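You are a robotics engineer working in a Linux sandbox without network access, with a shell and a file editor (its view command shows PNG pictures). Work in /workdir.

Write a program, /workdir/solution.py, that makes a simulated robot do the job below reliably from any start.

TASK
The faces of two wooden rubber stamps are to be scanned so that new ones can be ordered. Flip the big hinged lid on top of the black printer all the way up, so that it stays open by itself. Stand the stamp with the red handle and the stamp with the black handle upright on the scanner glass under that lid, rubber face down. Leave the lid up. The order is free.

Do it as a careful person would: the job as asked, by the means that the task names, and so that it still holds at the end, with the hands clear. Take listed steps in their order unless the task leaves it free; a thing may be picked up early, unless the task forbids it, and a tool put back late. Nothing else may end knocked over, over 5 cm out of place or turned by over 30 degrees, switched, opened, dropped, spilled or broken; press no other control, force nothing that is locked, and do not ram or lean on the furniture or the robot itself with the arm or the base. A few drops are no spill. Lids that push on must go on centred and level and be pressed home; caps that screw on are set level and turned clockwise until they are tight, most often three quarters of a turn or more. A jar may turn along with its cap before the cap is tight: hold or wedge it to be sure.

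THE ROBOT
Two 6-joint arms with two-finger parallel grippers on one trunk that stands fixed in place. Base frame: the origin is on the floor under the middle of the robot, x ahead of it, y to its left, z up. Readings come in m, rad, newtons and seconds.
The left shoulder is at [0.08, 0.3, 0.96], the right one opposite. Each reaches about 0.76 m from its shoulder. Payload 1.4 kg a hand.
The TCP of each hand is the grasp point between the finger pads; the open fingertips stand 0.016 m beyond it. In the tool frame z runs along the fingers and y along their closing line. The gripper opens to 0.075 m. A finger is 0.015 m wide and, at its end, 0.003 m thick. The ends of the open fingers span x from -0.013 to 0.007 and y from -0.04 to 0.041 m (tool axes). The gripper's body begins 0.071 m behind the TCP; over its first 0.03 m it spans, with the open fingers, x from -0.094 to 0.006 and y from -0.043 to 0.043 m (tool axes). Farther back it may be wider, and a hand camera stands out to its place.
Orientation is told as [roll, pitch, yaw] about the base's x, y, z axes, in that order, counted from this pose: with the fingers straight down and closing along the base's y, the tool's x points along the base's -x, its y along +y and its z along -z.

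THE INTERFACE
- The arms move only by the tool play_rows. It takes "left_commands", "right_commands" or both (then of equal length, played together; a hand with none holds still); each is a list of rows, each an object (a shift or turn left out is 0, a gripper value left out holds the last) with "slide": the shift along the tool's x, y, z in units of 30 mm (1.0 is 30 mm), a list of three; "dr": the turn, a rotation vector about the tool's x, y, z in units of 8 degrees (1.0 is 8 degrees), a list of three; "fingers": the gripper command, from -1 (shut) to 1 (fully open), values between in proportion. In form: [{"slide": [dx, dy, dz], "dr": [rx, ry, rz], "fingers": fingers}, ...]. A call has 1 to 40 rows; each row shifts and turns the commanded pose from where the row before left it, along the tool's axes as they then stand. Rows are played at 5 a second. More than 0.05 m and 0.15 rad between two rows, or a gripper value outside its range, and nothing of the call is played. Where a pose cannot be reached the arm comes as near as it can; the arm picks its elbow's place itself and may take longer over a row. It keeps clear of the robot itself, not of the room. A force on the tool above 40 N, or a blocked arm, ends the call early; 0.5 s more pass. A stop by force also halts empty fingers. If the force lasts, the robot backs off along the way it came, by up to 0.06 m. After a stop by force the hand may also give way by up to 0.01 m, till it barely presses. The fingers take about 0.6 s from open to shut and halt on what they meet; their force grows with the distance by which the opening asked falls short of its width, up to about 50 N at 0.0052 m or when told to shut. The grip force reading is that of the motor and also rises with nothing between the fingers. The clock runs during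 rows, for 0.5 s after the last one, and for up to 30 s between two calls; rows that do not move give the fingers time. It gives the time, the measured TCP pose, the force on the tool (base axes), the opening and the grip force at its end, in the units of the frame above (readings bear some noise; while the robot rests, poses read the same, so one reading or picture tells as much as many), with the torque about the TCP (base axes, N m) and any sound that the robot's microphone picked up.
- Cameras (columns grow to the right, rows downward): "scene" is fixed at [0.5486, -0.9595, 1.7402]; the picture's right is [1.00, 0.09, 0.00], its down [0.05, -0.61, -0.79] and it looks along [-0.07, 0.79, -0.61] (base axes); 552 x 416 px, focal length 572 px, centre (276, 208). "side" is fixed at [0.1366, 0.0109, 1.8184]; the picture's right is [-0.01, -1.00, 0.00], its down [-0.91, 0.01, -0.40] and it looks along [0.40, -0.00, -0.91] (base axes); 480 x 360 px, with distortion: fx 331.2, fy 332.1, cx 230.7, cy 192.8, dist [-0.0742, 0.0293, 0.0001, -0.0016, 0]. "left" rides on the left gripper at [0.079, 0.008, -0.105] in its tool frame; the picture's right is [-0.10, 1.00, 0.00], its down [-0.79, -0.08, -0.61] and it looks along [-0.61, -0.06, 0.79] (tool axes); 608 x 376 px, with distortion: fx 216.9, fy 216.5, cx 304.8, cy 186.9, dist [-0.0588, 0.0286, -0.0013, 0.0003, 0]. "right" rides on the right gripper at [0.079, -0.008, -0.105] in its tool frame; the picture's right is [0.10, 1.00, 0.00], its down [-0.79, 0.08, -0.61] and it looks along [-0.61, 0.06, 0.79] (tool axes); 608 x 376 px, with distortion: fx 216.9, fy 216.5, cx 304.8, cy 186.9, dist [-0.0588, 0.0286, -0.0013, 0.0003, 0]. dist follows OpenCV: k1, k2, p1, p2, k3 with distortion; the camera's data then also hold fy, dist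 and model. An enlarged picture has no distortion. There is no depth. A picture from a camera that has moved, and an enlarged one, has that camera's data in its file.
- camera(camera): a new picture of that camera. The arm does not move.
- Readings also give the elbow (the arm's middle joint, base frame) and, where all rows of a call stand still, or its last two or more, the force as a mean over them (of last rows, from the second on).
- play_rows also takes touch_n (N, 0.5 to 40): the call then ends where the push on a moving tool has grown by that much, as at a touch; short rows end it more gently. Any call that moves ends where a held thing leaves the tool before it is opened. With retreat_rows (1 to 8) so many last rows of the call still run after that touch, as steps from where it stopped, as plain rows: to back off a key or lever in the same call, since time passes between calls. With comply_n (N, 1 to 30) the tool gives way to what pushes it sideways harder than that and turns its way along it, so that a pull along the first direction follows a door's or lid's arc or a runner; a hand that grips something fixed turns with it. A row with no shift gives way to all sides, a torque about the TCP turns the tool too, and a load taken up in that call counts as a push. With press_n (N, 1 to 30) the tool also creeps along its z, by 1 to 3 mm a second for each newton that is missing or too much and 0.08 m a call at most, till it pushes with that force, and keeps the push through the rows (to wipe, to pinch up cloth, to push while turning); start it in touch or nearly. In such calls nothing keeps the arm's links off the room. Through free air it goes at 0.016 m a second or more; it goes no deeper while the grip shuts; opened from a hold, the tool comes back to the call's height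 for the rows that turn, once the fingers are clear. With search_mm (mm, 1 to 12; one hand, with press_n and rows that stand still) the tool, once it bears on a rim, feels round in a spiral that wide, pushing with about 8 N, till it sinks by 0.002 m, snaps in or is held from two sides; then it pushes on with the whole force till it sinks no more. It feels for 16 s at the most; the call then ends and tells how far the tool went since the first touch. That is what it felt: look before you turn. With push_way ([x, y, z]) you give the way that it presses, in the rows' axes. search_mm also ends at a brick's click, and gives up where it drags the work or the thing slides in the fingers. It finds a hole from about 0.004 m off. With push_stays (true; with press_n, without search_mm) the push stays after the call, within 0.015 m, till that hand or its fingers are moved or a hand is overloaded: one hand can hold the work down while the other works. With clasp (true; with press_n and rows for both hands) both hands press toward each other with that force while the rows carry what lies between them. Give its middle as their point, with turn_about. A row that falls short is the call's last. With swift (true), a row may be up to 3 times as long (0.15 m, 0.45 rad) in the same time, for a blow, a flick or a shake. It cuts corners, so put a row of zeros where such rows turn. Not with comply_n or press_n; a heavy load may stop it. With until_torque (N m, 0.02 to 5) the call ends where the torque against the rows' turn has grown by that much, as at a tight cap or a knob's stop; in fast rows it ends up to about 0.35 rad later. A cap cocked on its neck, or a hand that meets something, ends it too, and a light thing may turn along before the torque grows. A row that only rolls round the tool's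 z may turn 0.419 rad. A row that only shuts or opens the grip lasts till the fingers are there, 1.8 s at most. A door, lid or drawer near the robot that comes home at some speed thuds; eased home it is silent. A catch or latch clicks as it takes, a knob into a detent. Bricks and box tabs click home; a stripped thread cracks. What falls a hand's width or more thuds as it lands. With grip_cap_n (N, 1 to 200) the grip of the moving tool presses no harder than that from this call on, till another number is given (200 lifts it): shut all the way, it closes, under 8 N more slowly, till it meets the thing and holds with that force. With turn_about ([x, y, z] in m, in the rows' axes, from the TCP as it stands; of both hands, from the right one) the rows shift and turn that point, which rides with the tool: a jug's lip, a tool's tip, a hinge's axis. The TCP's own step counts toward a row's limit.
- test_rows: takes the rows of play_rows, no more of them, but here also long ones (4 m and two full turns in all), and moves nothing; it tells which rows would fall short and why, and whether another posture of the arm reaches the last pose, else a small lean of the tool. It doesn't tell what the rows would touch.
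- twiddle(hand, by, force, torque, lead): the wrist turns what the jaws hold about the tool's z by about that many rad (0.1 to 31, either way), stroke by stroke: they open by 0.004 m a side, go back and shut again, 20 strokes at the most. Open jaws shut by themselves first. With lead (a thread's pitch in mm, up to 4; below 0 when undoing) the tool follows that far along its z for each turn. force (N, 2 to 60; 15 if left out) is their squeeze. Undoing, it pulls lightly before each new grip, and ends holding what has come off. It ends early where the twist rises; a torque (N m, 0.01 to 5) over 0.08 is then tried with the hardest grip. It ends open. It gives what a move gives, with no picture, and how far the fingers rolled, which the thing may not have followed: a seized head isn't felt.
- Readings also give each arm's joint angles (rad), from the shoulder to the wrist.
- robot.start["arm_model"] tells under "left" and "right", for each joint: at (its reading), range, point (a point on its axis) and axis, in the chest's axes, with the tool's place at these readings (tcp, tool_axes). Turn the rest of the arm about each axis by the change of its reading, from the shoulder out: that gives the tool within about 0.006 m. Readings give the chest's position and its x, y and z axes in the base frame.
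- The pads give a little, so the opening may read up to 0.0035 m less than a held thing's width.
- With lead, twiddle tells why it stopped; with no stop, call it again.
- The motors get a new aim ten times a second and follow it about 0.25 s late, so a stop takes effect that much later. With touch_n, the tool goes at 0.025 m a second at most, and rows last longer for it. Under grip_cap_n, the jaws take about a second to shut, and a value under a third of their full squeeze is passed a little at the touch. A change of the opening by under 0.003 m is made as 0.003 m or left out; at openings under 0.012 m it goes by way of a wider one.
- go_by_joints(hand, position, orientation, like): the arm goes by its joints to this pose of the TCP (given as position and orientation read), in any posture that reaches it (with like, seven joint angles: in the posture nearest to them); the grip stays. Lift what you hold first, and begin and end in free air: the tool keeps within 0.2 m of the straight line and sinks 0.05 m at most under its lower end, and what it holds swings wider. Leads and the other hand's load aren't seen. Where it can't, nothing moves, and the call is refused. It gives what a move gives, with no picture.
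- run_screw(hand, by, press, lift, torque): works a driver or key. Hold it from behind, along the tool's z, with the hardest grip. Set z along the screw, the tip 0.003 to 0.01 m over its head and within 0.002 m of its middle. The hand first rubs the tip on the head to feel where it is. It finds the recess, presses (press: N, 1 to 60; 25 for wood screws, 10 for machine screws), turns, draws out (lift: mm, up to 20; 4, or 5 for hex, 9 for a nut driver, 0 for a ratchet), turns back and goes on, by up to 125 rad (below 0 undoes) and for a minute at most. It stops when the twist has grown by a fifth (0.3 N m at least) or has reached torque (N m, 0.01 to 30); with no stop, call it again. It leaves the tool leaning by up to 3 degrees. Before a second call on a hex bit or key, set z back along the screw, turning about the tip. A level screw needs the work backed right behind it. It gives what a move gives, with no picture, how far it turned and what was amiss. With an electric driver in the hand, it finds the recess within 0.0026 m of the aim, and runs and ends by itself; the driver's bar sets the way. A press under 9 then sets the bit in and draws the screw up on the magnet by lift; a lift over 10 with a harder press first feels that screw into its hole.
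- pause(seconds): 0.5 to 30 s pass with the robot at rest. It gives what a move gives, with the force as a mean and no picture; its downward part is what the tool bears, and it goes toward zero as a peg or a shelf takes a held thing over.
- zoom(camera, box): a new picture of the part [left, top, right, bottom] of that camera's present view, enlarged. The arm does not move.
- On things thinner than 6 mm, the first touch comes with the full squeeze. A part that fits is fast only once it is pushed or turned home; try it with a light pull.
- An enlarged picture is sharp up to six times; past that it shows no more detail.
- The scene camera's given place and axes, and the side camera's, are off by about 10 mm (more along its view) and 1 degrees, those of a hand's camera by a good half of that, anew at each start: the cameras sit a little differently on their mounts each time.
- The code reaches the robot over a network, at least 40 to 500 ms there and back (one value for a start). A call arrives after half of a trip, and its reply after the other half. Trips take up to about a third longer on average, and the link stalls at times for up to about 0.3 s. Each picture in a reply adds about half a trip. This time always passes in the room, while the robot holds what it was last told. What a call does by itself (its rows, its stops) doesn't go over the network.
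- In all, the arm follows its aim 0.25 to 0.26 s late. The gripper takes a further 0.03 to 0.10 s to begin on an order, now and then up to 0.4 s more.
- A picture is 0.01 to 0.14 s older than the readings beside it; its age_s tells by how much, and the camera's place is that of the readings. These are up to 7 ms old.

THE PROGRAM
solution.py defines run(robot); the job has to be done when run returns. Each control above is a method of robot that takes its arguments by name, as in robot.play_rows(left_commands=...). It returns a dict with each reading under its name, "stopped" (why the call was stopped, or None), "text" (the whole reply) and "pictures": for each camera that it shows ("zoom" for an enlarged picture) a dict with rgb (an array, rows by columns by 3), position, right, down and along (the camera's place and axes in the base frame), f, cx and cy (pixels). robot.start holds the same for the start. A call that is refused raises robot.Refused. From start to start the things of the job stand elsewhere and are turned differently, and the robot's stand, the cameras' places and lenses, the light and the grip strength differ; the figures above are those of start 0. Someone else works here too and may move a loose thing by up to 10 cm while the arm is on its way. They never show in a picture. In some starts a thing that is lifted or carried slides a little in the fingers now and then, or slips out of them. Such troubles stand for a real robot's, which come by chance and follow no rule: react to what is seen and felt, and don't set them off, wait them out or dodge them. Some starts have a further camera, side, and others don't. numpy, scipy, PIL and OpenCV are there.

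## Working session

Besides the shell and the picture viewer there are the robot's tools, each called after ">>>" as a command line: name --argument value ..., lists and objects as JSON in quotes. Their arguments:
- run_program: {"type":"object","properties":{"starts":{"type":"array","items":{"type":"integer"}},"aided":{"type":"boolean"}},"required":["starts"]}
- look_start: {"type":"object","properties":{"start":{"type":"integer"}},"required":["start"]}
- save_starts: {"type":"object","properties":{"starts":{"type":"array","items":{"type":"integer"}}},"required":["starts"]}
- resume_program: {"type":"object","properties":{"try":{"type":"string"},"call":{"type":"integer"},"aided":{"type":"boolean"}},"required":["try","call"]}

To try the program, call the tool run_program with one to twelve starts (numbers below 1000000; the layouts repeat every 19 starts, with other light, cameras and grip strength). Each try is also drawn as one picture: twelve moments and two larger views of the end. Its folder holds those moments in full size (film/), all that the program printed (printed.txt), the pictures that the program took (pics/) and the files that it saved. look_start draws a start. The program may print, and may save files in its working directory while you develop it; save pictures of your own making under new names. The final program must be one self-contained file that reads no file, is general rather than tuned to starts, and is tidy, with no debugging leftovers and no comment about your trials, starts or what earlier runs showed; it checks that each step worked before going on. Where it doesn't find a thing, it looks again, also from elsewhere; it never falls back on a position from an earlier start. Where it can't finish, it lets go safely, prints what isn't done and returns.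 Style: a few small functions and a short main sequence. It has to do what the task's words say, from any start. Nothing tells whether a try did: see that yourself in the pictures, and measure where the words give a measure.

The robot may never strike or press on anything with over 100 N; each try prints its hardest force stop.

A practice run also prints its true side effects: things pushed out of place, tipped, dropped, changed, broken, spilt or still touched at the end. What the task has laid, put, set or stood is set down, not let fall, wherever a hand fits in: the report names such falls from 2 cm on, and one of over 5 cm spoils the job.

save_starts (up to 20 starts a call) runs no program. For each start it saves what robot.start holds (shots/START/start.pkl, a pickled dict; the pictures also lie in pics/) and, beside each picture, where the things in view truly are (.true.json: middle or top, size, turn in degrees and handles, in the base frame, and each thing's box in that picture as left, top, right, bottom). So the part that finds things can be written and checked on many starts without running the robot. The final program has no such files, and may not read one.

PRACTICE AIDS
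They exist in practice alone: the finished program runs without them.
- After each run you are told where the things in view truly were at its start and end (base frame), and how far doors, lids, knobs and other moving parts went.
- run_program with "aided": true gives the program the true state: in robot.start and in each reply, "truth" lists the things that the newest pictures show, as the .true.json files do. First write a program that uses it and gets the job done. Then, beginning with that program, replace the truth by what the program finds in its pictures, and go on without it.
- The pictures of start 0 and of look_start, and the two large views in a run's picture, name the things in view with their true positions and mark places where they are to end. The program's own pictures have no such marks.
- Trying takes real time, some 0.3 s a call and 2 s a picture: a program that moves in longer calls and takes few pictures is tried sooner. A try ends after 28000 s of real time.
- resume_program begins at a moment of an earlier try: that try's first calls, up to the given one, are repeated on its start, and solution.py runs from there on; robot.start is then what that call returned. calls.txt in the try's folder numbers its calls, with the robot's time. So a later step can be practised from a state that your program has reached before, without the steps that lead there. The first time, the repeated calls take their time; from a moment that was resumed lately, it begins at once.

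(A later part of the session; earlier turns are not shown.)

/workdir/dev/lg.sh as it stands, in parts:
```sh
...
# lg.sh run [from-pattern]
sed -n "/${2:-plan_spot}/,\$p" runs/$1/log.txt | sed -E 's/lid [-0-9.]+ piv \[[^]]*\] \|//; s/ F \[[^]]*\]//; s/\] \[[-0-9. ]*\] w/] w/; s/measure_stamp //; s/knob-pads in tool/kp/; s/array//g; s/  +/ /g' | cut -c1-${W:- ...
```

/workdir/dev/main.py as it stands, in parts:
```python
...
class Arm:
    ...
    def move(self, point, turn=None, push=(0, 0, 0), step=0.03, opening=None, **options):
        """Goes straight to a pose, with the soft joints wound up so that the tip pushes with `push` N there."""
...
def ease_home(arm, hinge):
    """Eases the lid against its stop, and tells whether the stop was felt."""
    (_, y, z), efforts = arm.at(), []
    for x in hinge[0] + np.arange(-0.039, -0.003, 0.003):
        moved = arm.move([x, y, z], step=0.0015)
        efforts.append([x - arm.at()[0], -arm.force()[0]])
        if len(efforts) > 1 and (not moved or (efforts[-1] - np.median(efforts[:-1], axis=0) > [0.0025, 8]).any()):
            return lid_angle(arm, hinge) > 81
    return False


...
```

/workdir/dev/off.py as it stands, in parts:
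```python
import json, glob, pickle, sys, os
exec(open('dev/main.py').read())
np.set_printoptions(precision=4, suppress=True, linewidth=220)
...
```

```bash
cd /workdir; for s in 63 64 67 57; do grep -h "^prise\|^raise_lid\|== prise" runs/028_start$s/log.txt | sed -E 's/ \| (paid|true).*//; s/  +/ /g; s/ w 0\.0[0-9]*//; s/stopped in row.*comm?/BLOCKED/' | grep -B3 -A3 "== prise" | cut -c1-200; echo; done; grep -h -m1 "blocked" runs/028_start63/calls.txt | cut -c1-400; for r in runs/028_*; do echo -n "$(grep -c '^prise' $r/log.txt) "; done
```

```text
prise_lid:527 t44 [-0.0133 -0.0686 0.0074] e [ -27.5 -4.6 -102.4] [-9. 18. 4.] F [ -6. -1. -16.] el110 lid 0.1 piv [0.789, -0.102]
prise_lid:527 t45 [-0.013 -0.069 0.0082] e [ -27.5 -3.8 -111.9] [-10. 20. 4.] F [ -6. -2. -17.] el110 lid 0.2 piv [0.789, -0.102]
prise_lid:527 t46 [-0.0184 -0.0665 -0.0002] e [ -32.6 -0.2 -132.5] [-11. 24. 6.] F [-1. 0. -1.] el110 BLOCKEDan lid -0.0 piv [0.789, -0.102]
== prise_lid True
raise_lid:570 t47 [-0.0211 -0.0689 0.0011] e [-11.7 -5.8 -17.1] [-5. 4. -1.] F [-8. 1. 1.] el120 lid -0.0 piv [0.789, -0.102]
raise_lid:571 t49 [ 0.0067 -0.0685 0.0006] e [-24. -3.2 -11.1] [-5. 3. -3.] F [-23. -3. 6.] el111 lid 0.9 piv [0.799, -0.103]
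raise_lid:573 t55 [-0.0404 -0.0718 0.0942] e [ 2.2 -1.3 4. ] [-0. -2. -1.] F [ 4. 3. -1.] el123 lid 24.1 piv [0.799, -0.103]

prise_lid:527 t51 [ 0.0043 -0.0649 -0.0222] e [ -32.2 -1.3 -126.9] [-10. 22. 5.] F [ -6. 1. -19.] el107 lid 0.1 piv [0.789, -0.102]
prise_lid:527 t52 [ 0.0045 -0.0651 -0.0214] e [ -32.9 -0.3 -137.8] [-11. 24. 6.] F [ -7. 0. -21.] el107 lid 0.2 piv [0.789, -0.102]
prise_lid:527 t54 [ 0.0135 -0.0657 0.0125] e [ -27.1 1. -116.6] [-12. 22. 4.] F [0. 1. 0.] el106 BLOCKEDan lid 18.4 piv [0.793, -0.102]
== prise_lid True
raise_lid:570 t55 [ 0.0252 -0.0613 0.0299] e [ 0.2 -1.5 -3.7] [0. 0. 0.] F [-1. -1. 2.] el113 lid 17.8 piv [0.793, -0.102]
raise_lid:571 t56 [ 0.0492 -0.0607 0.0312] e [-3.1 0.4 -5.1] [ 1. -0. 0.] F [-4. -2. 2.] el106 lid 17.8 piv [0.793, -0.102]
raise_lid:573 t62 [-0.0254 -0.0634 0.0418] e [ 0.4 -0.1 -12. ] [-0. 1. 1.] F [ 4. 2. -2.] el122 lid 22.0 piv [0.793, -0.102]

prise_lid:527 t49 [ 0.0025 -0.0858 -0.0083] e [ -28.8 -0.5 -105.1] [-8. 19. 3.] F [ -9. 0. -13.] el97 lid 0.1 piv [0.839, -0.102]
prise_lid:527 t50 [ 0.0029 -0.0858 -0.0075] e [ -28.8 0.5 -116.5] [-8. 20. 4.] F [ -4. 2. -14.] el97 lid 0.2 piv [0.839, -0.102]
prise_lid:527 t51 [-0.0024 -0.0902 0.0045] e [ -34.5 -1.5 -116.2] [-10. 22. 3.] F [-4. -2. 1.] el97 BLOCKEDan lid 8.8 piv [0.843, -0.102]
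== prise_lid True
raise_lid:570 t53 [ 0.0109 -0.0842 0.0237] e [ 1.5 0.6 -3.5] [-0. 0. -0.] F [-0. 1. 2.] el106 lid 8.8 piv [0.843, -0.102]
raise_lid:571 t54 [ 0.0376 -0.0826 0.0128] e [ -8.7 1.7 -17.9] [-2. 4. -0.] F [-9. -3. 0.] el95 lid 7.0 piv [0.849, -0.102]
raise_lid:573 t60 [-0.0205 -0.0813 0.0719] e [ 6.4 0.4 -3. ] [ 1. -1. 0.] F [ 6. 4. -4.] el110 lid 23.1 piv [0.849, -0.102]

prise_lid:527 t51 [ 0.003 -0.0629 -0.0122] e [ -28.6 -0.8 -101.8] [-8. 18. 5.] F [ -5. 2. -12.] el106 lid 0.2 piv [0.789, -0.102]
prise_lid:527 t52 [ 0.0031 -0.0628 -0.0094] e [ -29. 0.2 -108.7] [-9. 19. 5.] F [ -8. -0. -15.] el106 lid 0.7 piv [0.789, -0.102]
prise_lid:527 t53 [ 0.0224 -0.0637 0.075 ] e [-18.1 -0.5 -40.3] [-6. 9. 0.] F [-9. 1. -4.] el103 lid 22.1 piv [0.791, -0.102]
== prise_lid True
raise_lid:573 t55 [-0.026 -0.0644 0.07 ] e [ 0.7 -0.7 -4.8] [-0. 1. 0.] F [ 2. 0. -1.] el119 lid 23.4 piv [0.791, -0.102]
raise_lid:575 t56 [-0.0277 -0.0826 0.0338] e [-2. 0.1 4.9] [ 1. -1. 0.] F [-0. -1. 1.] el124 lid 23.4 piv [0.791, -0.102]
raise_lid:576 t58 [ 0.0503 -0.0823 0.0309] e [-4. 0.5 4. ] [ 0. -1. -0.] F [-7. -3. 3.] el106 lid 23.4 piv [0.791, -0.102]

12 12 15 11 14 11 14 12 14 11 11 11 
```

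```bash
cd /workdir; cat > /tmp/t8.py <<'E'
import glob,re
for r in sorted(glob.glob('runs/02[568]_*')):
    L=[l for l in open(r+'/log.txt') if l.startswith('prise_lid')]
    if len(L)<3: continue
    def f(l):
        e=re.search(r'e \[([^]]*)\] \[([^]]*)\] F \[([^]]*)\]',l); lid=re.search(r'lid ([-0-9.]+)',l)
        return ' '.join(e[1].split()), ' '.join(e[2].split()), ' '.join(e[3].split()), lid and lid[1], 'BLOCKED' if 'blocked' in l else 'STOP' if 'stopped' in l else ''
    print(r[5:],len(L),f(L[-2]),'->',f(L[-1])[3:])
E
python /tmp/t8.py; grep -h -i "blocked" -r runs/028_start63/ --include=*.txt | cut -c1-600 | head -3
```

```text
025_start36 14 ('-28.7 5.5 -156.1', '-12. 25. 6.', '-8. 1. -19.', '0.2', '') -> ('33.8', '')
025_start40 14 ('-33.5 1.8 -163.9', '-9. 29. 4.', '-7. 1. -20.', '0.2', '') -> ('33.8', '')
025_start42 11 ('-32.7 -2.5 -124.3', '-7. 22. 2.', '-5. 2. -15.', '0.2', '') -> ('12.1', 'BLOCKED')
025_start43 15 ('-29.7 5.2 -169.7', '-12. 28. 6.', '-8. 1. -21.', '0.2', '') -> ('36.7', '')
025_start44 13 ('-28.3 -3.8 -122.6', '-11. 22. 5.', '-7. -0. -17.', '0.1', '') -> ('8.0', 'BLOCKED')
025_start45 14 ('-33. -0.1 -138.1', '-11. 24. 6.', '-6. 2. -21.', '0.2', '') -> ('29.0', '')
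025_start46 15 ('-33.2 3. -180.7', '-10. 32. 5.', '-7. 0. -18.', '0.3', '') -> ('35.9', '')
025_start47 14 ('-30. 5.5 -149.4', '-10. 26. 6.', '-9. -2. -19.', '0.2', '') -> ('25.5', '')
026_start46 15 ('-33.7 2.8 -181.', '-10. 32. 5.', '-7. -0. -21.', '0.2', '') -> ('35.0', '')
026_start48 12 ('-29. 1.9 -127.1', '-9. 22. 4.', '-3. 3. -16.', '0.2', '') -> ('18.2', 'BLOCKED')
026_start49 14 ('-34.9 -2.3 -147.3', '-12. 26. 5.', '-3. 2. -21.', '0.2', '') -> ('31.0', '')
026_start50 12 ('-25.5 -1.3 -92.6', '-8. 17. 6.', '-10. -3. -14.', '0.3', '') -> ('14.8', '')
026_start51 12 ('-33.8 -4.5 -123.5', '-9. 23. 4.', '-6. -0. -13.', '0.2', '') -> ('15.2', '')
026_start53 12 ('-29.9 -2.8 -112.', '-8. 21. 4.', '-2. 2. -17.', '0.2', '') -> ('12.7', 'BLOCKED')
028_start50 12 ('-25.5 -2. -92.9', '-8. 17. 6.', '-5. 2. -15.', '0.2', '') -> ('10.3', '')
028_start57 12 ('-29. 0.2 -108.7', '-9. 19. 5.', '-8. -0. -15.', '0.7', '') -> ('22.1', '')
028_start58 15 ('-34.4 -1. -153.6', '-11. 28. 6.', '-11. -4. -19.', '0.2', '') -> ('33.5', '')
028_start59 11 ('-32.8 -1.7 -123.6', '-7. 22. 3.', '-6. 1. -14.', '0.2', '') -> ('13.9', '')
028_start60 14 ('-34.8 -1.2 -140.8', '-10. 26. 5.', '-7. 1. -18.', '0.2', '') -> ('21.6', '')
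028_start61 11 ('-33. -3. -124.9', '-7. 22. 2.', '-4. 2. -16.', '0.2', '') -> ('19.5', '')
028_start62 14 ('-30.2 4.5 -157.1', '-11. 26. 5.', '-6. 1. -20.', '0.2', '') -> ('32.8', '')
028_start63 12 ('-27.5 -3.8 -111.9', '-10. 20. 4.', '-6. -2. -17.', '0.2', '') -> ('-0.0', 'BLOCKED')
028_start64 14 ('-32.9 -0.3 -137.8', '-11. 24. 6.', '-7. 0. -21.', '0.2', '') -> ('18.4', 'BLOCKED')
028_start65 11 ('-33.2 -1.2 -126.2', '-7. 23. 2.', '-7. 0. -14.', '0.2', '') -> ('15.2', '')
028_start66 11 ('-29.2 3. -111.5', '-7. 20. 4.', '-7. 2. -14.', '0.6', '') -> ('17.4', '')
028_start67 11 ('-28.8 0.5 -116.5', '-8. 20. 4.', '-4. 2. -14.', '0.2', '') -> ('8.8', 'BLOCKED')
prise_lid:527 t46 [-0.0184 -0.0665 -0.0002] e [ -32.6   -0.2 -132.5] [-11.  24.   6.] F [-1.  0. -1.] w 0.06 el110 stopped in row 2 (right hand): the arm was blocked (hand on something outside); the comman lid -0.0 piv [0.789, -0.102] | paid [0.502, 0.243, 0.754] y14 t0 | true [0.412, 0.216, 0.754] y-128 t0
```

```bash
cd /workdir; python - <<'E'
s=open('dev/main.py').read()
s=s.replace('''    for x in hinge[0] + np.arange(-0.039, -0.003, 0.003):
        moved = arm.move([x, y, z], step=0.0015)''','''    for x in hinge[0] + np.arange(-0.039, -0.003, 0.002):
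        moved = arm.move([x, y, z], step=0.001)''')
open('dev/main.py','w').write(s)
E
cat dev/main.py dev/wrap.py > solution.py; python -m py_compile solution.py && echo ok
```

```text
ok
```

>>> run_program --starts '[68,69,70,71,72,73,74,75,1001,1002,1003,1004]'

```text
start 68: the program ran to its end; ended at 252 s after 212 calls; force stops 0; side effects: none; picture: runs/029_start68/film.png
truly, at the start (base frame, m): scanner lid middle [0.664, -0.07, 0.855], turned to -0.0 degrees (shut 0.0, open 88.0); paid stamp middle [0.436, 0.152, 0.754], turned 44.0 degrees; scanner glass top [0.663, -0.07, 0.842], turned -90.0 degrees; true copy stamp middle [0.389, 0.297, 0.754], turned 48.0 degrees; printer power key middle [0.561, -0.254, 0.864], slid to -0.0 (shut 0.0, open 0.002); printer copy key middle [0.587, -0.254, 0.864], slid to -0.0 (shut 0.0, open 0.002); printer test page key middle [0.613, -0.254, 0.864], slid to -0.0 (shut 0.0, open 0.002); handwritten note middle [0.545, -0.404, 0.75], its own corners [[0.452, -0.452, 0.75], [0.626, -0.471, 0.75], [0.638, -0.356, 0.75], [0.464, -0.338, 0.75]], 100% lying open; printer head cleaning key middle [0.639, -0.254, 0.864], slid to -0.0 (shut 0.0, open 0.002); printer output flap middle [0.535, -0.102, 0.787], turned to 0.0 degrees (shut 0.0, open 88.0); paper slip middle [0.424, -0.095, 0.72], its own corners [[0.415, -0.145, 0.72], [0.474, -0.08, 0.72], [0.434, -0.044, 0.72], [0.375, -0.109, 0.72]], 100% lying open; usb lead middle [0.544, -0.543, 0.768]; paper cassette middle [0.609, -0.102, 0.734], slid to 0.0 (shut 0.0, open 0.165); wad of copy paper middle [0.623, -0.102, 0.733], turned -90.0 degrees; printer plug middle [0.711, -0.421, 0.784], turned 12.0 degrees; calculator zero key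 middle [0.461, -0.637, 0.781], slid to -0.0 (shut 0.0, open 0.002)
truly, at the end (base frame, m): scanner lid middle [0.785, -0.069, 0.987], turned to 88.0 degrees (shut 0.0, open 88.0); paid stamp middle [0.621, -0.044, 0.876], turned 36.0 degrees; scanner glass top [0.671, -0.07, 0.842], turned -90.0 degrees; true copy stamp middle [0.659, 0.013, 0.876], turned 61.0 degrees; printer power key middle [0.569, -0.255, 0.864], slid to -0.0 (shut 0.0, open 0.002); printer copy key middle [0.595, -0.255, 0.864], slid to -0.0 (shut 0.0, open 0.002); printer test page key middle [0.621, -0.254, 0.864], slid to -0.0 (shut 0.0, open 0.002); printer head cleaning key middle [0.647, -0.254, 0.864], slid to -0.0 (shut 0.0, open 0.002); handwritten note middle [0.545, -0.404, 0.75], its own corners [[0.452, -0.452, 0.75], [0.626, -0.471, 0.75], [0.638, -0.356, 0.75], [0.464, -0.338, 0.75]], 100% lying open; printer output flap middle [0.543, -0.103, 0.787], turned to 0.0 degrees (shut 0.0, open 88.0); paper slip middle [0.424, -0.095, 0.72], its own corners [[0.415, -0.145, 0.72], [0.474, -0.08, 0.72], [0.434, -0.044, 0.72], [0.375, -0.109, 0.72]], 100% lying open; usb lead middle [0.544, -0.543, 0.768]; power strip switch middle [0.667, -0.431, 0.783], turned to 12.0 degrees (shut -12.0, open 12.0); calculator zero key middle [0.461, -0.637, 0.781], slid to -0.0 (shut 0.0, open 0.002); calculator point key middle [0.48, -0.64, 0.781], slid to -0.0 (shut 0.0, open 0.002); printer plug middle [0.711, -0.421, 0.784], turned 12.0 degrees
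truly, parts that move: scanner lid turns from 0 (shut) to 88 (open) degrees: -0 at the start, -0 to 88 on the way, 88 at the end; printer power key slides from 0 (shut) to 2 (open) mm: -0 at the start, -0 to -0 on the way, -0 at the end; printer copy key slides from 0 (shut) to 2 (open) mm: -0 at the start, -0 to -0 on the way, -0 at the end; printer test page key slides from 0 (shut) to 2 (open) mm: -0 at the start, -0 to -0 on the way, -0 at the end; printer head cleaning key slides from 0 (shut) to 2 (open) mm: -0 at the start, -0 to -0 on the way, -0 at the end; printer output flap turns from 0 (shut) to 88 (open) degrees: 0 at the start, 0 to 0 on the way, 0 at the end; paper cassette slides from 0 (shut) to 165 (open) mm: 0 at the start, 0 to 0 on the way, 0 at the end; calculator zero key slides from 0 (shut) to 2 (open) mm: -0 at the start, -0 to -0 on the way, -0 at the end

start 69: the program ran to its end; ended at 205 s after 146 calls; force stops 0; side effects: none; picture: runs/029_start69/film.png
truly, at the start (base frame, m): scanner lid middle [0.614, -0.07, 0.855], turned to -0.0 degrees (shut 0.0, open 88.0); paid stamp middle [0.348, 0.164, 0.754], turned -153.0 degrees; scanner glass top [0.613, -0.07, 0.842], turned -90.0 degrees; true copy stamp middle [0.504, 0.362, 0.754], turned -147.0 degrees; printer power key middle [0.511, -0.254, 0.864], slid to -0.0 (shut 0.0, open 0.002); printer copy key middle [0.537, -0.254, 0.864], slid to -0.0 (shut 0.0, open 0.002); printer test page key middle [0.563, -0.254, 0.864], slid to -0.0 (shut 0.0, open 0.002); handwritten note middle [0.495, -0.404, 0.75], its own corners [[0.402, -0.452, 0.75], [0.576, -0.471, 0.75], [0.588, -0.356, 0.75], [0.414, -0.338, 0.75]], 100% lying open; printer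 head cleaning key middle [0.589, -0.254, 0.864], slid to -0.0 (shut 0.0, open 0.002); printer output flap middle [0.485, -0.102, 0.787], turned to 0.0 degrees (shut 0.0, open 88.0); paper slip middle [0.374, -0.095, 0.72], its own corners [[0.365, -0.145, 0.72], [0.424, -0.08, 0.72], [0.384, -0.044, 0.72], [0.325, -0.109, 0.72]], 100% lying open; power strip switch middle [0.617, -0.431, 0.783], turned to 12.0 degrees (shut -12.0, open 12.0); usb lead middle [0.494, -0.543, 0.768]; paper cassette middle [0.559, -0.102, 0.734], slid to 0.0 (shut 0.0, open 0.165); wad of copy paper middle [0.573, -0.102, 0.733], turned -90.0 degrees; printer plug middle [0.661, -0.421, 0.784], turned 12.0 degrees
truly, at the end (base frame, m): scanner lid middle [0.732, -0.07, 0.987], turned to 88.0 degrees (shut 0.0, open 88.0); paid stamp middle [0.617, 0.009, 0.876], turned 169.0 degrees; scanner glass top [0.618, -0.07, 0.842], turned -90.0 degrees; true copy stamp middle [0.578, -0.05, 0.876], turned 171.0 degrees; printer power key middle [0.516, -0.255, 0.864], slid to -0.0 (shut 0.0, open 0.002); printer copy key middle [0.542, -0.255, 0.864], slid to -0.0 (shut 0.0, open 0.002); printer test page key middle [0.568, -0.255, 0.864], slid to -0.0 (shut 0.0, open 0.002); printer head cleaning key middle [0.594, -0.254, 0.864], slid to -0.0 (shut 0.0, open 0.002); handwritten note middle [0.495, -0.404, 0.75], its own corners [[0.402, -0.452, 0.75], [0.576, -0.471, 0.75], [0.588, -0.356, 0.75], [0.414, -0.338, 0.75]], 100% lying open; printer output flap middle [0.49, -0.103, 0.787], turned to 0.0 degrees (shut 0.0, open 88.0); usb lead middle [0.494, -0.543, 0.768]; power strip switch middle [0.617, -0.431, 0.783], turned to 12.0 degrees (shut -12.0, open 12.0); paper slip middle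 [0.374, -0.095, 0.72], its own corners [[0.365, -0.145, 0.72], [0.424, -0.08, 0.72], [0.384, -0.044, 0.72], [0.325, -0.109, 0.72]], 100% lying open; printer plug middle [0.661, -0.421, 0.784], turned 12.0 degrees; power strip middle [0.661, -0.421, 0.765], turned 12.0 degrees; printer cord middle [0.684, -0.339, 0.763]
truly, parts that move: scanner lid turns from 0 (shut) to 88 (open) degrees: -0 at the start, -0 to 88 on the way, 88 at the end; printer power key slides from 0 (shut) to 2 (open) mm: -0 at the start, -0 to -0 on the way, -0 at the end; printer copy key slides from 0 (shut) to 2 (open) mm: -0 at the start, -0 to -0 on the way, -0 at the end; printer test page key slides from 0 (shut) to 2 (open) mm: -0 at the start, -0 to -0 on the way, -0 at the end; printer head cleaning key slides from 0 (shut) to 2 (open) mm: -0 at the start, -0 to -0 on the way, -0 at the end; printer output flap turns from 0 (shut) to 88 (open) degrees: 0 at the start, 0 to 0 on the way, 0 at the end; power strip switch turns from -12 (shut) to 12 (open) degrees: 12 at the start, 12 to 12 on the way, 12 at the end; paper cassette slides from 0 (shut) to 165 (open) mm: 0 at the start, 0 to 0 on the way, 0 at the end

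start 70: the program ran to its end; ended at 220 s after 156 calls; force stops 0; side effects: none; picture: runs/029_start70/film.png
truly, at the start (base frame, m): scanner lid middle [0.664, -0.12, 0.855], turned to -0.0 degrees (shut 0.0, open 88.0); paid stamp middle [0.402, 0.121, 0.754], turned -138.0 degrees; scanner glass top [0.663, -0.12, 0.842], turned -90.0 degrees; true copy stamp middle [0.499, 0.304, 0.754], turned -42.0 degrees; printer power key middle [0.561, -0.304, 0.864], slid to -0.0 (shut 0.0, open 0.002); printer copy key middle [0.587, -0.304, 0.864], slid to -0.0 (shut 0.0, open 0.002); printer test page key middle [0.613, -0.304, 0.864], slid to -0.0 (shut 0.0, open 0.002); printer output flap middle [0.535, -0.152, 0.787], turned to 0.0 degrees (shut 0.0, open 88.0); paper slip middle [0.424, -0.145, 0.72], its own corners [[0.415, -0.195, 0.72], [0.474, -0.13, 0.72], [0.434, -0.094, 0.72], [0.375, -0.159, 0.72]], 100% lying open; printer head cleaning key middle [0.639, -0.304, 0.864], slid to -0.0 (shut 0.0, open 0.002); handwritten note middle [0.545, -0.454, 0.75], its own corners [[0.452, -0.502, 0.75], [0.626, -0.521, 0.75], [0.638, -0.406, 0.75], [0.464, -0.388, 0.75]], 100% lying open; paper cassette middle [0.609, -0.152, 0.734], slid to 0.0 (shut 0.0, open 0.165); wad of copy paper middle [0.623, -0.152, 0.733], turned -90.0 degrees; power strip switch middle [0.667, -0.481, 0.783], turned to 12.0 degrees (shut -12.0, open 12.0); usb lead middle [0.544, -0.593, 0.768]; printer middle [0.681, -0.152, 0.794], turned -90.0 degrees
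truly, at the end (base frame, m): scanner lid middle [0.788, -0.12, 0.987], turned to 88.0 degrees (shut 0.0, open 88.0); paid stamp middle [0.657, -0.025, 0.876], turned -138.0 degrees; scanner glass top [0.673, -0.12, 0.842], turned -90.0 degrees; true copy stamp middle [0.618, -0.085, 0.876], turned -77.0 degrees; printer power key middle [0.571, -0.304, 0.864], slid to -0.0 (shut 0.0, open 0.002); printer copy key middle [0.597, -0.304, 0.864], slid to -0.0 (shut 0.0, open 0.002); printer test page key middle [0.623, -0.304, 0.864], slid to -0.0 (shut 0.0, open 0.002); printer head cleaning key middle [0.649, -0.304, 0.864], slid to -0.0 (shut 0.0, open 0.002); printer output flap middle [0.545, -0.152, 0.787], turned to 0.0 degrees (shut 0.0, open 88.0); handwritten note middle [0.545, -0.454, 0.75], its own corners [[0.452, -0.502, 0.75], [0.626, -0.52, 0.75], [0.638, -0.406, 0.75], [0.464, -0.388, 0.75]], 100% lying open; paper slip middle [0.424, -0.145, 0.72], its own corners [[0.415, -0.195, 0.72], [0.474, -0.13, 0.72], [0.434, -0.094, 0.72], [0.375, -0.159, 0.72]], 100% lying open; usb lead middle [0.544, -0.593, 0.768]; power strip switch middle [0.667, -0.476, 0.783], turned to 12.0 degrees (shut -12.0, open 12.0); paper cassette middle [0.619, -0.152, 0.734], slid to 0.0 (shut 0.0, open 0.165); wad of copy paper middle [0.633, -0.152, 0.733], turned -90.0 degrees; printer plug middle [0.711, -0.468, 0.784], turned 10.0 degrees
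truly, parts that move: scanner lid turns from 0 (shut) to 88 (open) degrees: -0 at the start, -0 to 88 on the way, 88 at the end; printer power key slides from 0 (shut) to 2 (open) mm: -0 at the start, -0 to -0 on the way, -0 at the end; printer copy key slides from 0 (shut) to 2 (open) mm: -0 at the start, -0 to -0 on the way, -0 at the end; printer test page key slides from 0 (shut) to 2 (open) mm: -0 at the start, -0 to -0 on the way, -0 at the end; printer output flap turns from 0 (shut) to 88 (open) degrees: 0 at the start, 0 to 0 on the way, 0 at the end; printer head cleaning key slides from 0 (shut) to 2 (open) mm: -0 at the start, -0 to -0 on the way, -0 at the end; paper cassette slides from 0 (shut) to 165 (open) mm: 0 at the start, 0 to 0 on the way, 0 at the end; power strip switch turns from -12 (shut) to 12 (open) degrees: 12 at the start, 12 to 12 on the way, 12 at the end

start 71: the program ran to its end; ended at 221 s after 147 calls; force stops 0; side effects: none; picture: runs/029_start71/film.png
truly, at the start (base frame, m): scanner lid middle [0.614, -0.02, 0.855], turned to -0.0 degrees (shut 0.0, open 88.0); paid stamp middle [0.391, 0.247, 0.754], turned 147.0 degrees; scanner glass top [0.613, -0.02, 0.842], turned -90.0 degrees; true copy stamp middle [0.472, 0.342, 0.754], turned -40.0 degrees; printer power key middle [0.511, -0.204, 0.864], slid to -0.0 (shut 0.0, open 0.002); printer copy key middle [0.537, -0.204, 0.864], slid to -0.0 (shut 0.0, open 0.002); handwritten note middle [0.495, -0.354, 0.75], its own corners [[0.402, -0.402, 0.75], [0.576, -0.421, 0.75], [0.588, -0.306, 0.75], [0.414, -0.288, 0.75]], 100% lying open; printer test page key middle [0.563, -0.204, 0.864], slid to -0.0 (shut 0.0, open 0.002); printer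 head cleaning key middle [0.589, -0.204, 0.864], slid to -0.0 (shut 0.0, open 0.002); usb lead middle [0.494, -0.493, 0.768]; power strip switch middle [0.617, -0.381, 0.783], turned to 12.0 degrees (shut -12.0, open 12.0); printer output flap middle [0.485, -0.052, 0.787], turned to 0.0 degrees (shut 0.0, open 88.0); printer plug middle [0.661, -0.371, 0.784], turned 12.0 degrees; power strip middle [0.661, -0.371, 0.765], turned 12.0 degrees; paper slip middle [0.374, -0.045, 0.72], its own corners [[0.365, -0.095, 0.72], [0.424, -0.03, 0.72], [0.384, 0.006, 0.72], [0.325, -0.059, 0.72]], 100% lying open; calculator zero key middle [0.411, -0.587, 0.781], slid to -0.0 (shut 0.0, open 0.002)
truly, at the end (base frame, m): scanner lid middle [0.731, -0.019, 0.987], turned to 88.0 degrees (shut 0.0, open 88.0); paid stamp middle [0.614, 0.044, 0.876], turned 157.0 degrees; scanner glass top [0.616, -0.02, 0.842], turned -90.0 degrees; true copy stamp middle [0.568, -0.01, 0.876], turned -75.0 degrees; printer power key middle [0.515, -0.204, 0.864], slid to -0.0 (shut 0.0, open 0.002); printer copy key middle [0.541, -0.204, 0.864], slid to -0.0 (shut 0.0, open 0.002); printer test page key middle [0.567, -0.204, 0.864], slid to -0.0 (shut 0.0, open 0.002); handwritten note middle [0.495, -0.354, 0.75], its own corners [[0.402, -0.402, 0.75], [0.576, -0.421, 0.75], [0.588, -0.306, 0.75], [0.414, -0.288, 0.75]], 100% lying open; printer head cleaning key middle [0.593, -0.204, 0.864], slid to -0.0 (shut 0.0, open 0.002); usb lead middle [0.494, -0.493, 0.768]; power strip switch middle [0.617, -0.381, 0.783], turned to 12.0 degrees (shut -12.0, open 12.0); calculator zero key middle [0.411, -0.587, 0.781], slid to -0.0 (shut 0.0, open 0.002); calculator point key middle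 [0.43, -0.59, 0.781], slid to -0.0 (shut 0.0, open 0.002); printer plug middle [0.661, -0.371, 0.784], turned 12.0 degrees; printer output flap middle [0.489, -0.053, 0.787], turned to 0.0 degrees (shut 0.0, open 88.0); calculator all clear key middle [0.449, -0.594, 0.781], slid to -0.0 (shut 0.0, open 0.002)
truly, parts that move: scanner lid turns from 0 (shut) to 88 (open) degrees: -0 at the start, -0 to 88 on the way, 88 at the end; printer power key slides from 0 (shut) to 2 (open) mm: -0 at the start, -0 to -0 on the way, -0 at the end; printer copy key slides from 0 (shut) to 2 (open) mm: -0 at the start, -0 to -0 on the way, -0 at the end; printer test page key slides from 0 (shut) to 2 (open) mm: -0 at the start, -0 to -0 on the way, -0 at the end; printer head cleaning key slides from 0 (shut) to 2 (open) mm: -0 at the start, -0 to -0 on the way, -0 at the end; power strip switch turns from -12 (shut) to 12 (open) degrees: 12 at the start, 12 to 12 on the way, 12 at the end; printer output flap turns from 0 (shut) to 88 (open) degrees: 0 at the start, 0 to 0 on the way, 0 at the end; calculator zero key slides from 0 (shut) to 2 (open) mm: -0 at the start, -0 to -0 on the way, -0 at the end

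start 72: the program ran to its end; ended at 183 s after 153 calls; force stops 0; side effects: none; picture: runs/029_start72/film.png
truly, at the start (base frame, m): scanner lid middle [0.664, -0.12, 0.855], turned to -0.0 degrees (shut 0.0, open 88.0); paid stamp middle [0.545, 0.116, 0.754], turned 64.0 degrees; scanner glass top [0.663, -0.12, 0.842], turned -90.0 degrees; true copy stamp middle [0.523, 0.315, 0.754], turned -29.0 degrees; printer power key middle [0.561, -0.304, 0.864], slid to -0.0 (shut 0.0, open 0.002); printer copy key middle [0.587, -0.304, 0.864], slid to -0.0 (shut 0.0, open 0.002); printer test page key middle [0.613, -0.304, 0.864], slid to -0.0 (shut 0.0, open 0.002); printer output flap middle [0.535, -0.152, 0.787], turned to 0.0 degrees (shut 0.0, open 88.0); paper slip middle [0.424, -0.145, 0.72], its own corners [[0.415, -0.195, 0.72], [0.474, -0.13, 0.72], [0.434, -0.094, 0.72], [0.375, -0.159, 0.72]], 100% lying open; printer head cleaning key middle [0.639, -0.304, 0.864], slid to -0.0 (shut 0.0, open 0.002); handwritten note middle [0.545, -0.454, 0.75], its own corners [[0.452, -0.502, 0.75], [0.626, -0.521, 0.75], [0.638, -0.406, 0.75], [0.464, -0.388, 0.75]], 100% lying open; paper cassette middle [0.609, -0.152, 0.734], slid to 0.0 (shut 0.0, open 0.165); wad of copy paper middle [0.623, -0.152, 0.733], turned -90.0 degrees; usb lead middle [0.544, -0.593, 0.768]; printer middle [0.681, -0.152, 0.794], turned -90.0 degrees; printer cord middle [0.73, -0.388, 0.763]
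truly, at the end (base frame, m): scanner lid middle [0.786, -0.12, 0.987], turned to 88.0 degrees (shut 0.0, open 88.0); paid stamp middle [0.606, -0.09, 0.876], turned 49.0 degrees; scanner glass top [0.671, -0.122, 0.842], turned -89.0 degrees; true copy stamp middle [0.649, -0.033, 0.876], turned -57.0 degrees; printer power key middle [0.571, -0.307, 0.864], slid to -0.0 (shut 0.0, open 0.002); printer copy key middle [0.597, -0.306, 0.864], slid to -0.0 (shut 0.0, open 0.002); printer test page key middle [0.623, -0.306, 0.864], slid to -0.0 (shut 0.0, open 0.002); printer head cleaning key middle [0.649, -0.306, 0.864], slid to -0.0 (shut 0.0, open 0.002); printer output flap middle [0.544, -0.155, 0.787], turned to 0.0 degrees (shut 0.0, open 88.0); paper slip middle [0.424, -0.145, 0.72], its own corners [[0.415, -0.195, 0.72], [0.474, -0.13, 0.72], [0.434, -0.094, 0.72], [0.375, -0.159, 0.72]], 100% lying open; handwritten note middle [0.545, -0.454, 0.75], its own corners [[0.452, -0.502, 0.75], [0.626, -0.52, 0.75], [0.638, -0.406, 0.75], [0.464, -0.388, 0.75]], 100% lying open; paper cassette middle [0.618, -0.154, 0.734], slid to 0.0 (shut 0.0, open 0.165); power strip switch middle [0.667, -0.477, 0.783], turned to 12.0 degrees (shut -12.0, open 12.0); usb lead middle [0.544, -0.593, 0.768]; wad of copy paper middle [0.631, -0.154, 0.733], turned -89.0 degrees; printer plug middle [0.711, -0.469, 0.784], turned 10.0 degrees
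truly, parts that move: scanner lid turns from 0 (shut) to 88 (open) degrees: -0 at the start, -0 to 88 on the way, 88 at the end; printer power key slides from 0 (shut) to 2 (open) mm: -0 at the start, -0 to -0 on the way, -0 at the end; printer copy key slides from 0 (shut) to 2 (open) mm: -0 at the start, -0 to -0 on the way, -0 at the end; printer test page key slides from 0 (shut) to 2 (open) mm: -0 at the start, -0 to -0 on the way, -0 at the end; printer output flap turns from 0 (shut) to 88 (open) degrees: 0 at the start, 0 to 0 on the way, 0 at the end; printer head cleaning key slides from 0 (shut) to 2 (open) mm: -0 at the start, -0 to -0 on the way, -0 at the end; paper cassette slides from 0 (shut) to 165 (open) mm: 0 at the start, 0 to 0 on the way, 0 at the end; ink port flap turns from 0 (shut) to 100 (open) degrees: -0 at the start, -0 to -0 on the way, -0 at the end

start 73: the program ran to its end; ended at 193 s after 155 calls; force stops 0; side effects: none; picture: runs/029_start73/film.png
truly, at the start (base frame, m): scanner lid middle [0.664, -0.07, 0.855], turned to -0.0 degrees (shut 0.0, open 88.0); paid stamp middle [0.457, 0.122, 0.754], turned -11.0 degrees; scanner glass top [0.663, -0.07, 0.842], turned -90.0 degrees; true copy stamp middle [0.556, 0.192, 0.754], turned 6.0 degrees; printer power key middle [0.561, -0.254, 0.864], slid to -0.0 (shut 0.0, open 0.002); printer copy key middle [0.587, -0.254, 0.864], slid to -0.0 (shut 0.0, open 0.002); printer test page key middle [0.613, -0.254, 0.864], slid to -0.0 (shut 0.0, open 0.002); handwritten note middle [0.545, -0.404, 0.75], its own corners [[0.452, -0.452, 0.75], [0.626, -0.471, 0.75], [0.638, -0.356, 0.75], [0.464, -0.338, 0.75]], 100% lying open; printer head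 cleaning key middle [0.639, -0.254, 0.864], slid to -0.0 (shut 0.0, open 0.002); printer output flap middle [0.535, -0.102, 0.787], turned to 0.0 degrees (shut 0.0, open 88.0); paper slip middle [0.424, -0.095, 0.72], its own corners [[0.415, -0.145, 0.72], [0.474, -0.08, 0.72], [0.434, -0.044, 0.72], [0.375, -0.109, 0.72]], 100% lying open; usb lead middle [0.544, -0.543, 0.768]; power strip switch middle [0.667, -0.431, 0.783], turned to 12.0 degrees (shut -12.0, open 12.0); paper cassette middle [0.609, -0.102, 0.734], slid to 0.0 (shut 0.0, open 0.165); wad of copy paper middle [0.623, -0.102, 0.733], turned -90.0 degrees; printer plug middle [0.711, -0.421, 0.784], turned 12.0 degrees
truly, at the end (base frame, m): scanner lid middle [0.787, -0.069, 0.987], turned to 88.0 degrees (shut 0.0, open 88.0); paid stamp middle [0.65, 0.013, 0.876], turned -13.0 degrees; scanner glass top [0.673, -0.069, 0.842], turned -90.0 degrees; true copy stamp middle [0.618, -0.045, 0.876], turned -14.0 degrees; printer power key middle [0.57, -0.253, 0.864], slid to -0.0 (shut 0.0, open 0.002); printer copy key middle [0.596, -0.253, 0.864], slid to -0.0 (shut 0.0, open 0.002); printer test page key middle [0.622, -0.253, 0.864], slid to -0.0 (shut 0.0, open 0.002); printer head cleaning key middle [0.648, -0.253, 0.864], slid to -0.0 (shut 0.0, open 0.002); handwritten note middle [0.545, -0.404, 0.75], its own corners [[0.452, -0.452, 0.75], [0.626, -0.47, 0.75], [0.638, -0.356, 0.75], [0.464, -0.338, 0.75]], 100% lying open; printer output flap middle [0.545, -0.101, 0.787], turned to 0.0 degrees (shut 0.0, open 88.0); paper slip middle [0.424, -0.095, 0.72], its own corners [[0.415, -0.145, 0.72], [0.474, -0.08, 0.72], [0.434, -0.044, 0.72], [0.375, -0.109, 0.72]], 100% lying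 open; usb lead middle [0.544, -0.543, 0.768]; power strip switch middle [0.667, -0.427, 0.783], turned to 12.0 degrees (shut -12.0, open 12.0); calculator zero key middle [0.461, -0.637, 0.781], slid to -0.0 (shut 0.0, open 0.002); calculator point key middle [0.48, -0.64, 0.781], slid to -0.0 (shut 0.0, open 0.002); printer plug middle [0.711, -0.419, 0.784], turned 10.0 degrees
truly, parts that move: scanner lid turns from 0 (shut) to 88 (open) degrees: -0 at the start, -0 to 88 on the way, 88 at the end; printer power key slides from 0 (shut) to 2 (open) mm: -0 at the start, -0 to -0 on the way, -0 at the end; printer copy key slides from 0 (shut) to 2 (open) mm: -0 at the start, -0 to -0 on the way, -0 at the end; printer test page key slides from 0 (shut) to 2 (open) mm: -0 at the start, -0 to -0 on the way, -0 at the end; printer head cleaning key slides from 0 (shut) to 2 (open) mm: -0 at the start, -0 to -0 on the way, -0 at the end; printer output flap turns from 0 (shut) to 88 (open) degrees: 0 at the start, 0 to 0 on the way, 0 at the end; power strip switch turns from -12 (shut) to 12 (open) degrees: 12 at the start, 12 to 12 on the way, 12 at the end; paper cassette slides from 0 (shut) to 165 (open) mm: 0 at the start, 0 to 0 on the way, 0 at the end

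start 74: the program ran to its end; ended at 208 s after 142 calls; force stops 0; side effects: none; picture: runs/029_start74/film.png
truly, at the start (base frame, m): scanner lid middle [0.714, -0.02, 0.855], turned to -0.0 degrees (shut 0.0, open 88.0); paid stamp middle [0.449, 0.249, 0.754], turned -60.0 degrees; scanner glass top [0.713, -0.02, 0.842], turned -90.0 degrees; true copy stamp middle [0.611, 0.412, 0.754], turned -62.0 degrees; printer power key middle [0.611, -0.204, 0.864], slid to -0.0 (shut 0.0, open 0.002); handwritten note middle [0.595, -0.354, 0.75], its own corners [[0.502, -0.402, 0.75], [0.676, -0.421, 0.75], [0.688, -0.306, 0.75], [0.514, -0.288, 0.75]], 100% lying open; printer copy key middle [0.637, -0.204, 0.864], slid to -0.0 (shut 0.0, open 0.002); printer test page key middle [0.663, -0.204, 0.864], slid to -0.0 (shut 0.0, open 0.002); usb lead middle [0.594, -0.493, 0.768]; printer head cleaning key middle [0.689, -0.204, 0.864], slid to -0.0 (shut 0.0, open 0.002); paper slip middle [0.474, -0.045, 0.72], its own corners [[0.465, -0.095, 0.72], [0.524, -0.03, 0.72], [0.484, 0.006, 0.72], [0.425, -0.059, 0.72]], 100% lying open; printer output flap middle [0.585, -0.052, 0.787], turned to 0.0 degrees (shut 0.0, open 88.0); calculator zero key middle [0.511, -0.587, 0.781], slid to -0.0 (shut 0.0, open 0.002); calculator point key middle [0.53, -0.59, 0.781], slid to -0.0 (shut 0.0, open 0.002); calculator double zero key middle [0.507, -0.607, 0.781], slid to -0.0 (shut 0.0, open 0.002); power strip switch middle [0.717, -0.381, 0.783], turned to 12.0 degrees (shut -12.0, open 12.0)
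truly, at the end (base frame, m): scanner lid middle [0.837, -0.019, 0.987], turned to 88.0 degrees (shut 0.0, open 88.0); paid stamp middle [0.673, 0.012, 0.876], turned -77.0 degrees; scanner glass top [0.722, -0.019, 0.842], turned -90.0 degrees; true copy stamp middle [0.705, 0.071, 0.876], turned -94.0 degrees; printer power key middle [0.619, -0.202, 0.864], slid to -0.0 (shut 0.0, open 0.002); printer copy key middle [0.645, -0.202, 0.864], slid to -0.0 (shut 0.0, open 0.002); handwritten note middle [0.595, -0.354, 0.75], its own corners [[0.502, -0.402, 0.75], [0.676, -0.421, 0.75], [0.688, -0.306, 0.75], [0.514, -0.288, 0.75]], 100% lying open; printer test page key middle [0.671, -0.203, 0.864], slid to -0.0 (shut 0.0, open 0.002); usb lead middle [0.594, -0.493, 0.768]; calculator zero key middle [0.511, -0.587, 0.781], slid to -0.0 (shut 0.0, open 0.002); printer head cleaning key middle [0.697, -0.203, 0.864], slid to -0.0 (shut 0.0, open 0.002); calculator point key middle [0.53, -0.59, 0.781], slid to -0.0 (shut 0.0, open 0.002); calculator double zero key middle [0.507, -0.607, 0.781], slid to -0.0 (shut 0.0, open 0.002); calculator all clear key middle [0.549, -0.594, 0.781], slid to -0.0 (shut 0.0, open 0.002); calculator one key middle [0.526, -0.611, 0.781], slid to -0.0 (shut 0.0, open 0.002); calculator clear entry key middle [0.567, -0.598, 0.781], slid to -0.0 (shut 0.0, open 0.002)
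truly, parts that move: scanner lid turns from 0 (shut) to 88 (open) degrees: -0 at the start, -0 to 88 on the way, 88 at the end; printer power key slides from 0 (shut) to 2 (open) mm: -0 at the start, -0 to -0 on the way, -0 at the end; printer copy key slides from 0 (shut) to 2 (open) mm: -0 at the start, -0 to -0 on the way, -0 at the end; printer test page key slides from 0 (shut) to 2 (open) mm: -0 at the start, -0 to -0 on the way, -0 at the end; printer head cleaning key slides from 0 (shut) to 2 (open) mm: -0 at the start, -0 to -0 on the way, -0 at the end; printer output flap turns from 0 (shut) to 88 (open) degrees: 0 at the start, 0 to 0 on the way, 0 at the end; calculator zero key slides from 0 (shut) to 2 (open) mm: -0 at the start, -0 to -0 on the way, -0 at the end; calculator point key slides from 0 (shut) to 2 (open) mm: -0 at the start, -0 to -0 on the way, -0 at the end

start 75: the program ran to its end; ended at 229 s after 159 calls; force stops 0; side effects: none; picture: runs/029_start75/film.png
truly, at the start (base frame, m): scanner lid middle [0.714, -0.07, 0.855], turned to -0.0 degrees (shut 0.0, open 88.0); paid stamp middle [0.399, 0.13, 0.754], turned 163.0 degrees; scanner glass top [0.713, -0.07, 0.842], turned -90.0 degrees; true copy stamp middle [0.473, 0.164, 0.754], turned 128.0 degrees; printer power key middle [0.611, -0.254, 0.864], slid to -0.0 (shut 0.0, open 0.002); printer copy key middle [0.637, -0.254, 0.864], slid to -0.0 (shut 0.0, open 0.002); handwritten note middle [0.595, -0.404, 0.75], its own corners [[0.502, -0.452, 0.75], [0.676, -0.471, 0.75], [0.688, -0.356, 0.75], [0.514, -0.338, 0.75]], 100% lying open; printer test page key middle [0.663, -0.254, 0.864], slid to -0.0 (shut 0.0, open 0.002); paper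 slip middle [0.474, -0.095, 0.72], its own corners [[0.465, -0.145, 0.72], [0.524, -0.08, 0.72], [0.484, -0.044, 0.72], [0.425, -0.109, 0.72]], 100% lying open; printer output flap middle [0.585, -0.102, 0.787], turned to 0.0 degrees (shut 0.0, open 88.0); printer head cleaning key middle [0.689, -0.254, 0.864], slid to -0.0 (shut 0.0, open 0.002); usb lead middle [0.594, -0.543, 0.768]; power strip switch middle [0.717, -0.431, 0.783], turned to 12.0 degrees (shut -12.0, open 12.0); paper cassette middle [0.659, -0.102, 0.734], slid to 0.0 (shut 0.0, open 0.165); calculator zero key middle [0.511, -0.637, 0.781], slid to -0.0 (shut 0.0, open 0.002); wad of copy paper middle [0.673, -0.102, 0.733], turned -90.0 degrees
truly, at the end (base frame, m): scanner lid middle [0.833, -0.069, 0.987], turned to 88.0 degrees (shut 0.0, open 88.0); paid stamp middle [0.661, -0.031, 0.876], turned -177.0 degrees; scanner glass top [0.719, -0.072, 0.842], turned -89.0 degrees; true copy stamp middle [0.7, 0.033, 0.876], turned 122.0 degrees; printer power key middle [0.62, -0.257, 0.864], slid to -0.0 (shut 0.0, open 0.002); printer copy key middle [0.646, -0.257, 0.864], slid to -0.0 (shut 0.0, open 0.002); printer test page key middle [0.672, -0.256, 0.864], slid to -0.0 (shut 0.0, open 0.002); handwritten note middle [0.595, -0.404, 0.75], its own corners [[0.502, -0.452, 0.75], [0.676, -0.47, 0.75], [0.688, -0.356, 0.75], [0.514, -0.338, 0.75]], 100% lying open; printer head cleaning key middle [0.698, -0.256, 0.864], slid to -0.0 (shut 0.0, open 0.002); printer output flap middle [0.592, -0.106, 0.787], turned to 0.0 degrees (shut 0.0, open 88.0); paper slip middle [0.474, -0.095, 0.72], its own corners [[0.465, -0.145, 0.72], [0.524, -0.08, 0.72], [0.484, -0.044, 0.72], [0.425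, -0.109, 0.72]], 100% lying open; usb lead middle [0.594, -0.543, 0.768]; calculator zero key middle [0.511, -0.637, 0.781], slid to -0.0 (shut 0.0, open 0.002); power strip switch middle [0.717, -0.427, 0.783], turned to 12.0 degrees (shut -12.0, open 12.0); calculator point key middle [0.53, -0.64, 0.781], slid to -0.0 (shut 0.0, open 0.002); calculator double zero key middle [0.507, -0.657, 0.781], slid to -0.0 (shut 0.0, open 0.002)
truly, parts that move: scanner lid turns from 0 (shut) to 88 (open) degrees: -0 at the start, -0 to 88 on the way, 88 at the end; printer power key slides from 0 (shut) to 2 (open) mm: -0 at the start, -0 to -0 on the way, -0 at the end; printer copy key slides from 0 (shut) to 2 (open) mm: -0 at the start, -0 to -0 on the way, -0 at the end; printer test page key slides from 0 (shut) to 2 (open) mm: -0 at the start, -0 to -0 on the way, -0 at the end; printer output flap turns from 0 (shut) to 88 (open) degrees: 0 at the start, 0 to 0 on the way, 0 at the end; printer head cleaning key slides from 0 (shut) to 2 (open) mm: -0 at the start, -0 to -0 on the way, -0 at the end; power strip switch turns from -12 (shut) to 12 (open) degrees: 12 at the start, 12 to 12 on the way, 12 at the end; paper cassette slides from 0 (shut) to 165 (open) mm: 0 at the start, 0 to 0 on the way, 0 at the end

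start 1001: the program ran to its end; ended at 220 s after 144 calls; force stops 0; side effects: none; picture: runs/029_start1001/film.png
truly, at the start (base frame, m): scanner lid middle [0.664, -0.12, 0.855], turned to -0.0 degrees (shut 0.0, open 88.0); paid stamp middle [0.402, 0.121, 0.754], turned -138.0 degrees; scanner glass top [0.663, -0.12, 0.842], turned -90.0 degrees; true copy stamp middle [0.499, 0.304, 0.754], turned -42.0 degrees; printer power key middle [0.561, -0.304, 0.864], slid to -0.0 (shut 0.0, open 0.002); printer copy key middle [0.587, -0.304, 0.864], slid to -0.0 (shut 0.0, open 0.002); printer test page key middle [0.613, -0.304, 0.864], slid to -0.0 (shut 0.0, open 0.002); printer output flap middle [0.535, -0.152, 0.787], turned to 0.0 degrees (shut 0.0, open 88.0); paper slip middle [0.424, -0.145, 0.72], its own corners [[0.415, -0.195, 0.72], [0.474, -0.13, 0.72], [0.434, -0.094, 0.72], [0.375, -0.159, 0.72]], 100% lying open; printer head cleaning key middle [0.639, -0.304, 0.864], slid to -0.0 (shut 0.0, open 0.002); handwritten note middle [0.545, -0.454, 0.75], its own corners [[0.452, -0.502, 0.75], [0.626, -0.521, 0.75], [0.638, -0.406, 0.75], [0.464, -0.388, 0.75]], 100% lying open; paper cassette middle [0.609, -0.152, 0.734], slid to 0.0 (shut 0.0, open 0.165); wad of copy paper middle [0.623, -0.152, 0.733], turned -90.0 degrees; power strip switch middle [0.667, -0.481, 0.783], turned to 12.0 degrees (shut -12.0, open 12.0); usb lead middle [0.544, -0.593, 0.768]; printer middle [0.681, -0.152, 0.794], turned -90.0 degrees
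truly, at the end (base frame, m): scanner lid middle [0.773, -0.12, 0.985], turned to 82.0 degrees (shut 0.0, open 88.0); paid stamp middle [0.649, -0.03, 0.876], turned -138.0 degrees; scanner glass top [0.672, -0.119, 0.842], turned -91.0 degrees; true copy stamp middle [0.612, -0.086, 0.876], turned -77.0 degrees; printer power key middle [0.568, -0.302, 0.864], slid to -0.0 (shut 0.0, open 0.002); printer copy key middle [0.594, -0.303, 0.864], slid to -0.0 (shut 0.0, open 0.002); printer test page key middle [0.62, -0.303, 0.864], slid to -0.0 (shut 0.0, open 0.002); printer head cleaning key middle [0.646, -0.303, 0.864], slid to -0.0 (shut 0.0, open 0.002); printer output flap middle [0.544, -0.15, 0.787], turned to 0.0 degrees (shut 0.0, open 88.0); handwritten note middle [0.545, -0.454, 0.75], its own corners [[0.452, -0.502, 0.75], [0.626, -0.521, 0.75], [0.638, -0.406, 0.75], [0.464, -0.388, 0.75]], 100% lying open; paper slip middle [0.424, -0.145, 0.72], its own corners [[0.415, -0.195, 0.72], [0.474, -0.13, 0.72], [0.434, -0.094, 0.72], [0.375, -0.159, 0.72]], 100% lying open; usb lead middle [0.544, -0.593, 0.768]; paper cassette middle [0.618, -0.151, 0.734], slid to 0.0 (shut 0.0, open 0.165); power strip switch middle [0.667, -0.481, 0.783], turned to 12.0 degrees (shut -12.0, open 12.0); wad of copy paper middle [0.631, -0.151, 0.733], turned -91.0 degrees; printer plug middle [0.711, -0.471, 0.784], turned 12.0 degrees
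truly, parts that move: scanner lid turns from 0 (shut) to 88 (open) degrees: -0 at the start, -0 to 82 on the way, 82 at the end; printer power key slides from 0 (shut) to 2 (open) mm: -0 at the start, -0 to -0 on the way, -0 at the end; printer copy key slides from 0 (shut) to 2 (open) mm: -0 at the start, -0 to -0 on the way, -0 at the end; printer test page key slides from 0 (shut) to 2 (open) mm: -0 at the start, -0 to -0 on the way, -0 at the end; printer output flap turns from 0 (shut) to 88 (open) degrees: 0 at the start, 0 to 0 on the way, 0 at the end; printer head cleaning key slides from 0 (shut) to 2 (open) mm: -0 at the start, -0 to -0 on the way, -0 at the end; paper cassette slides from 0 (shut) to 165 (open) mm: 0 at the start, 0 to 0 on the way, 0 at the end; power strip switch turns from -12 (shut) to 12 (open) degrees: 12 at the start, 12 to 12 on the way, 12 at the end

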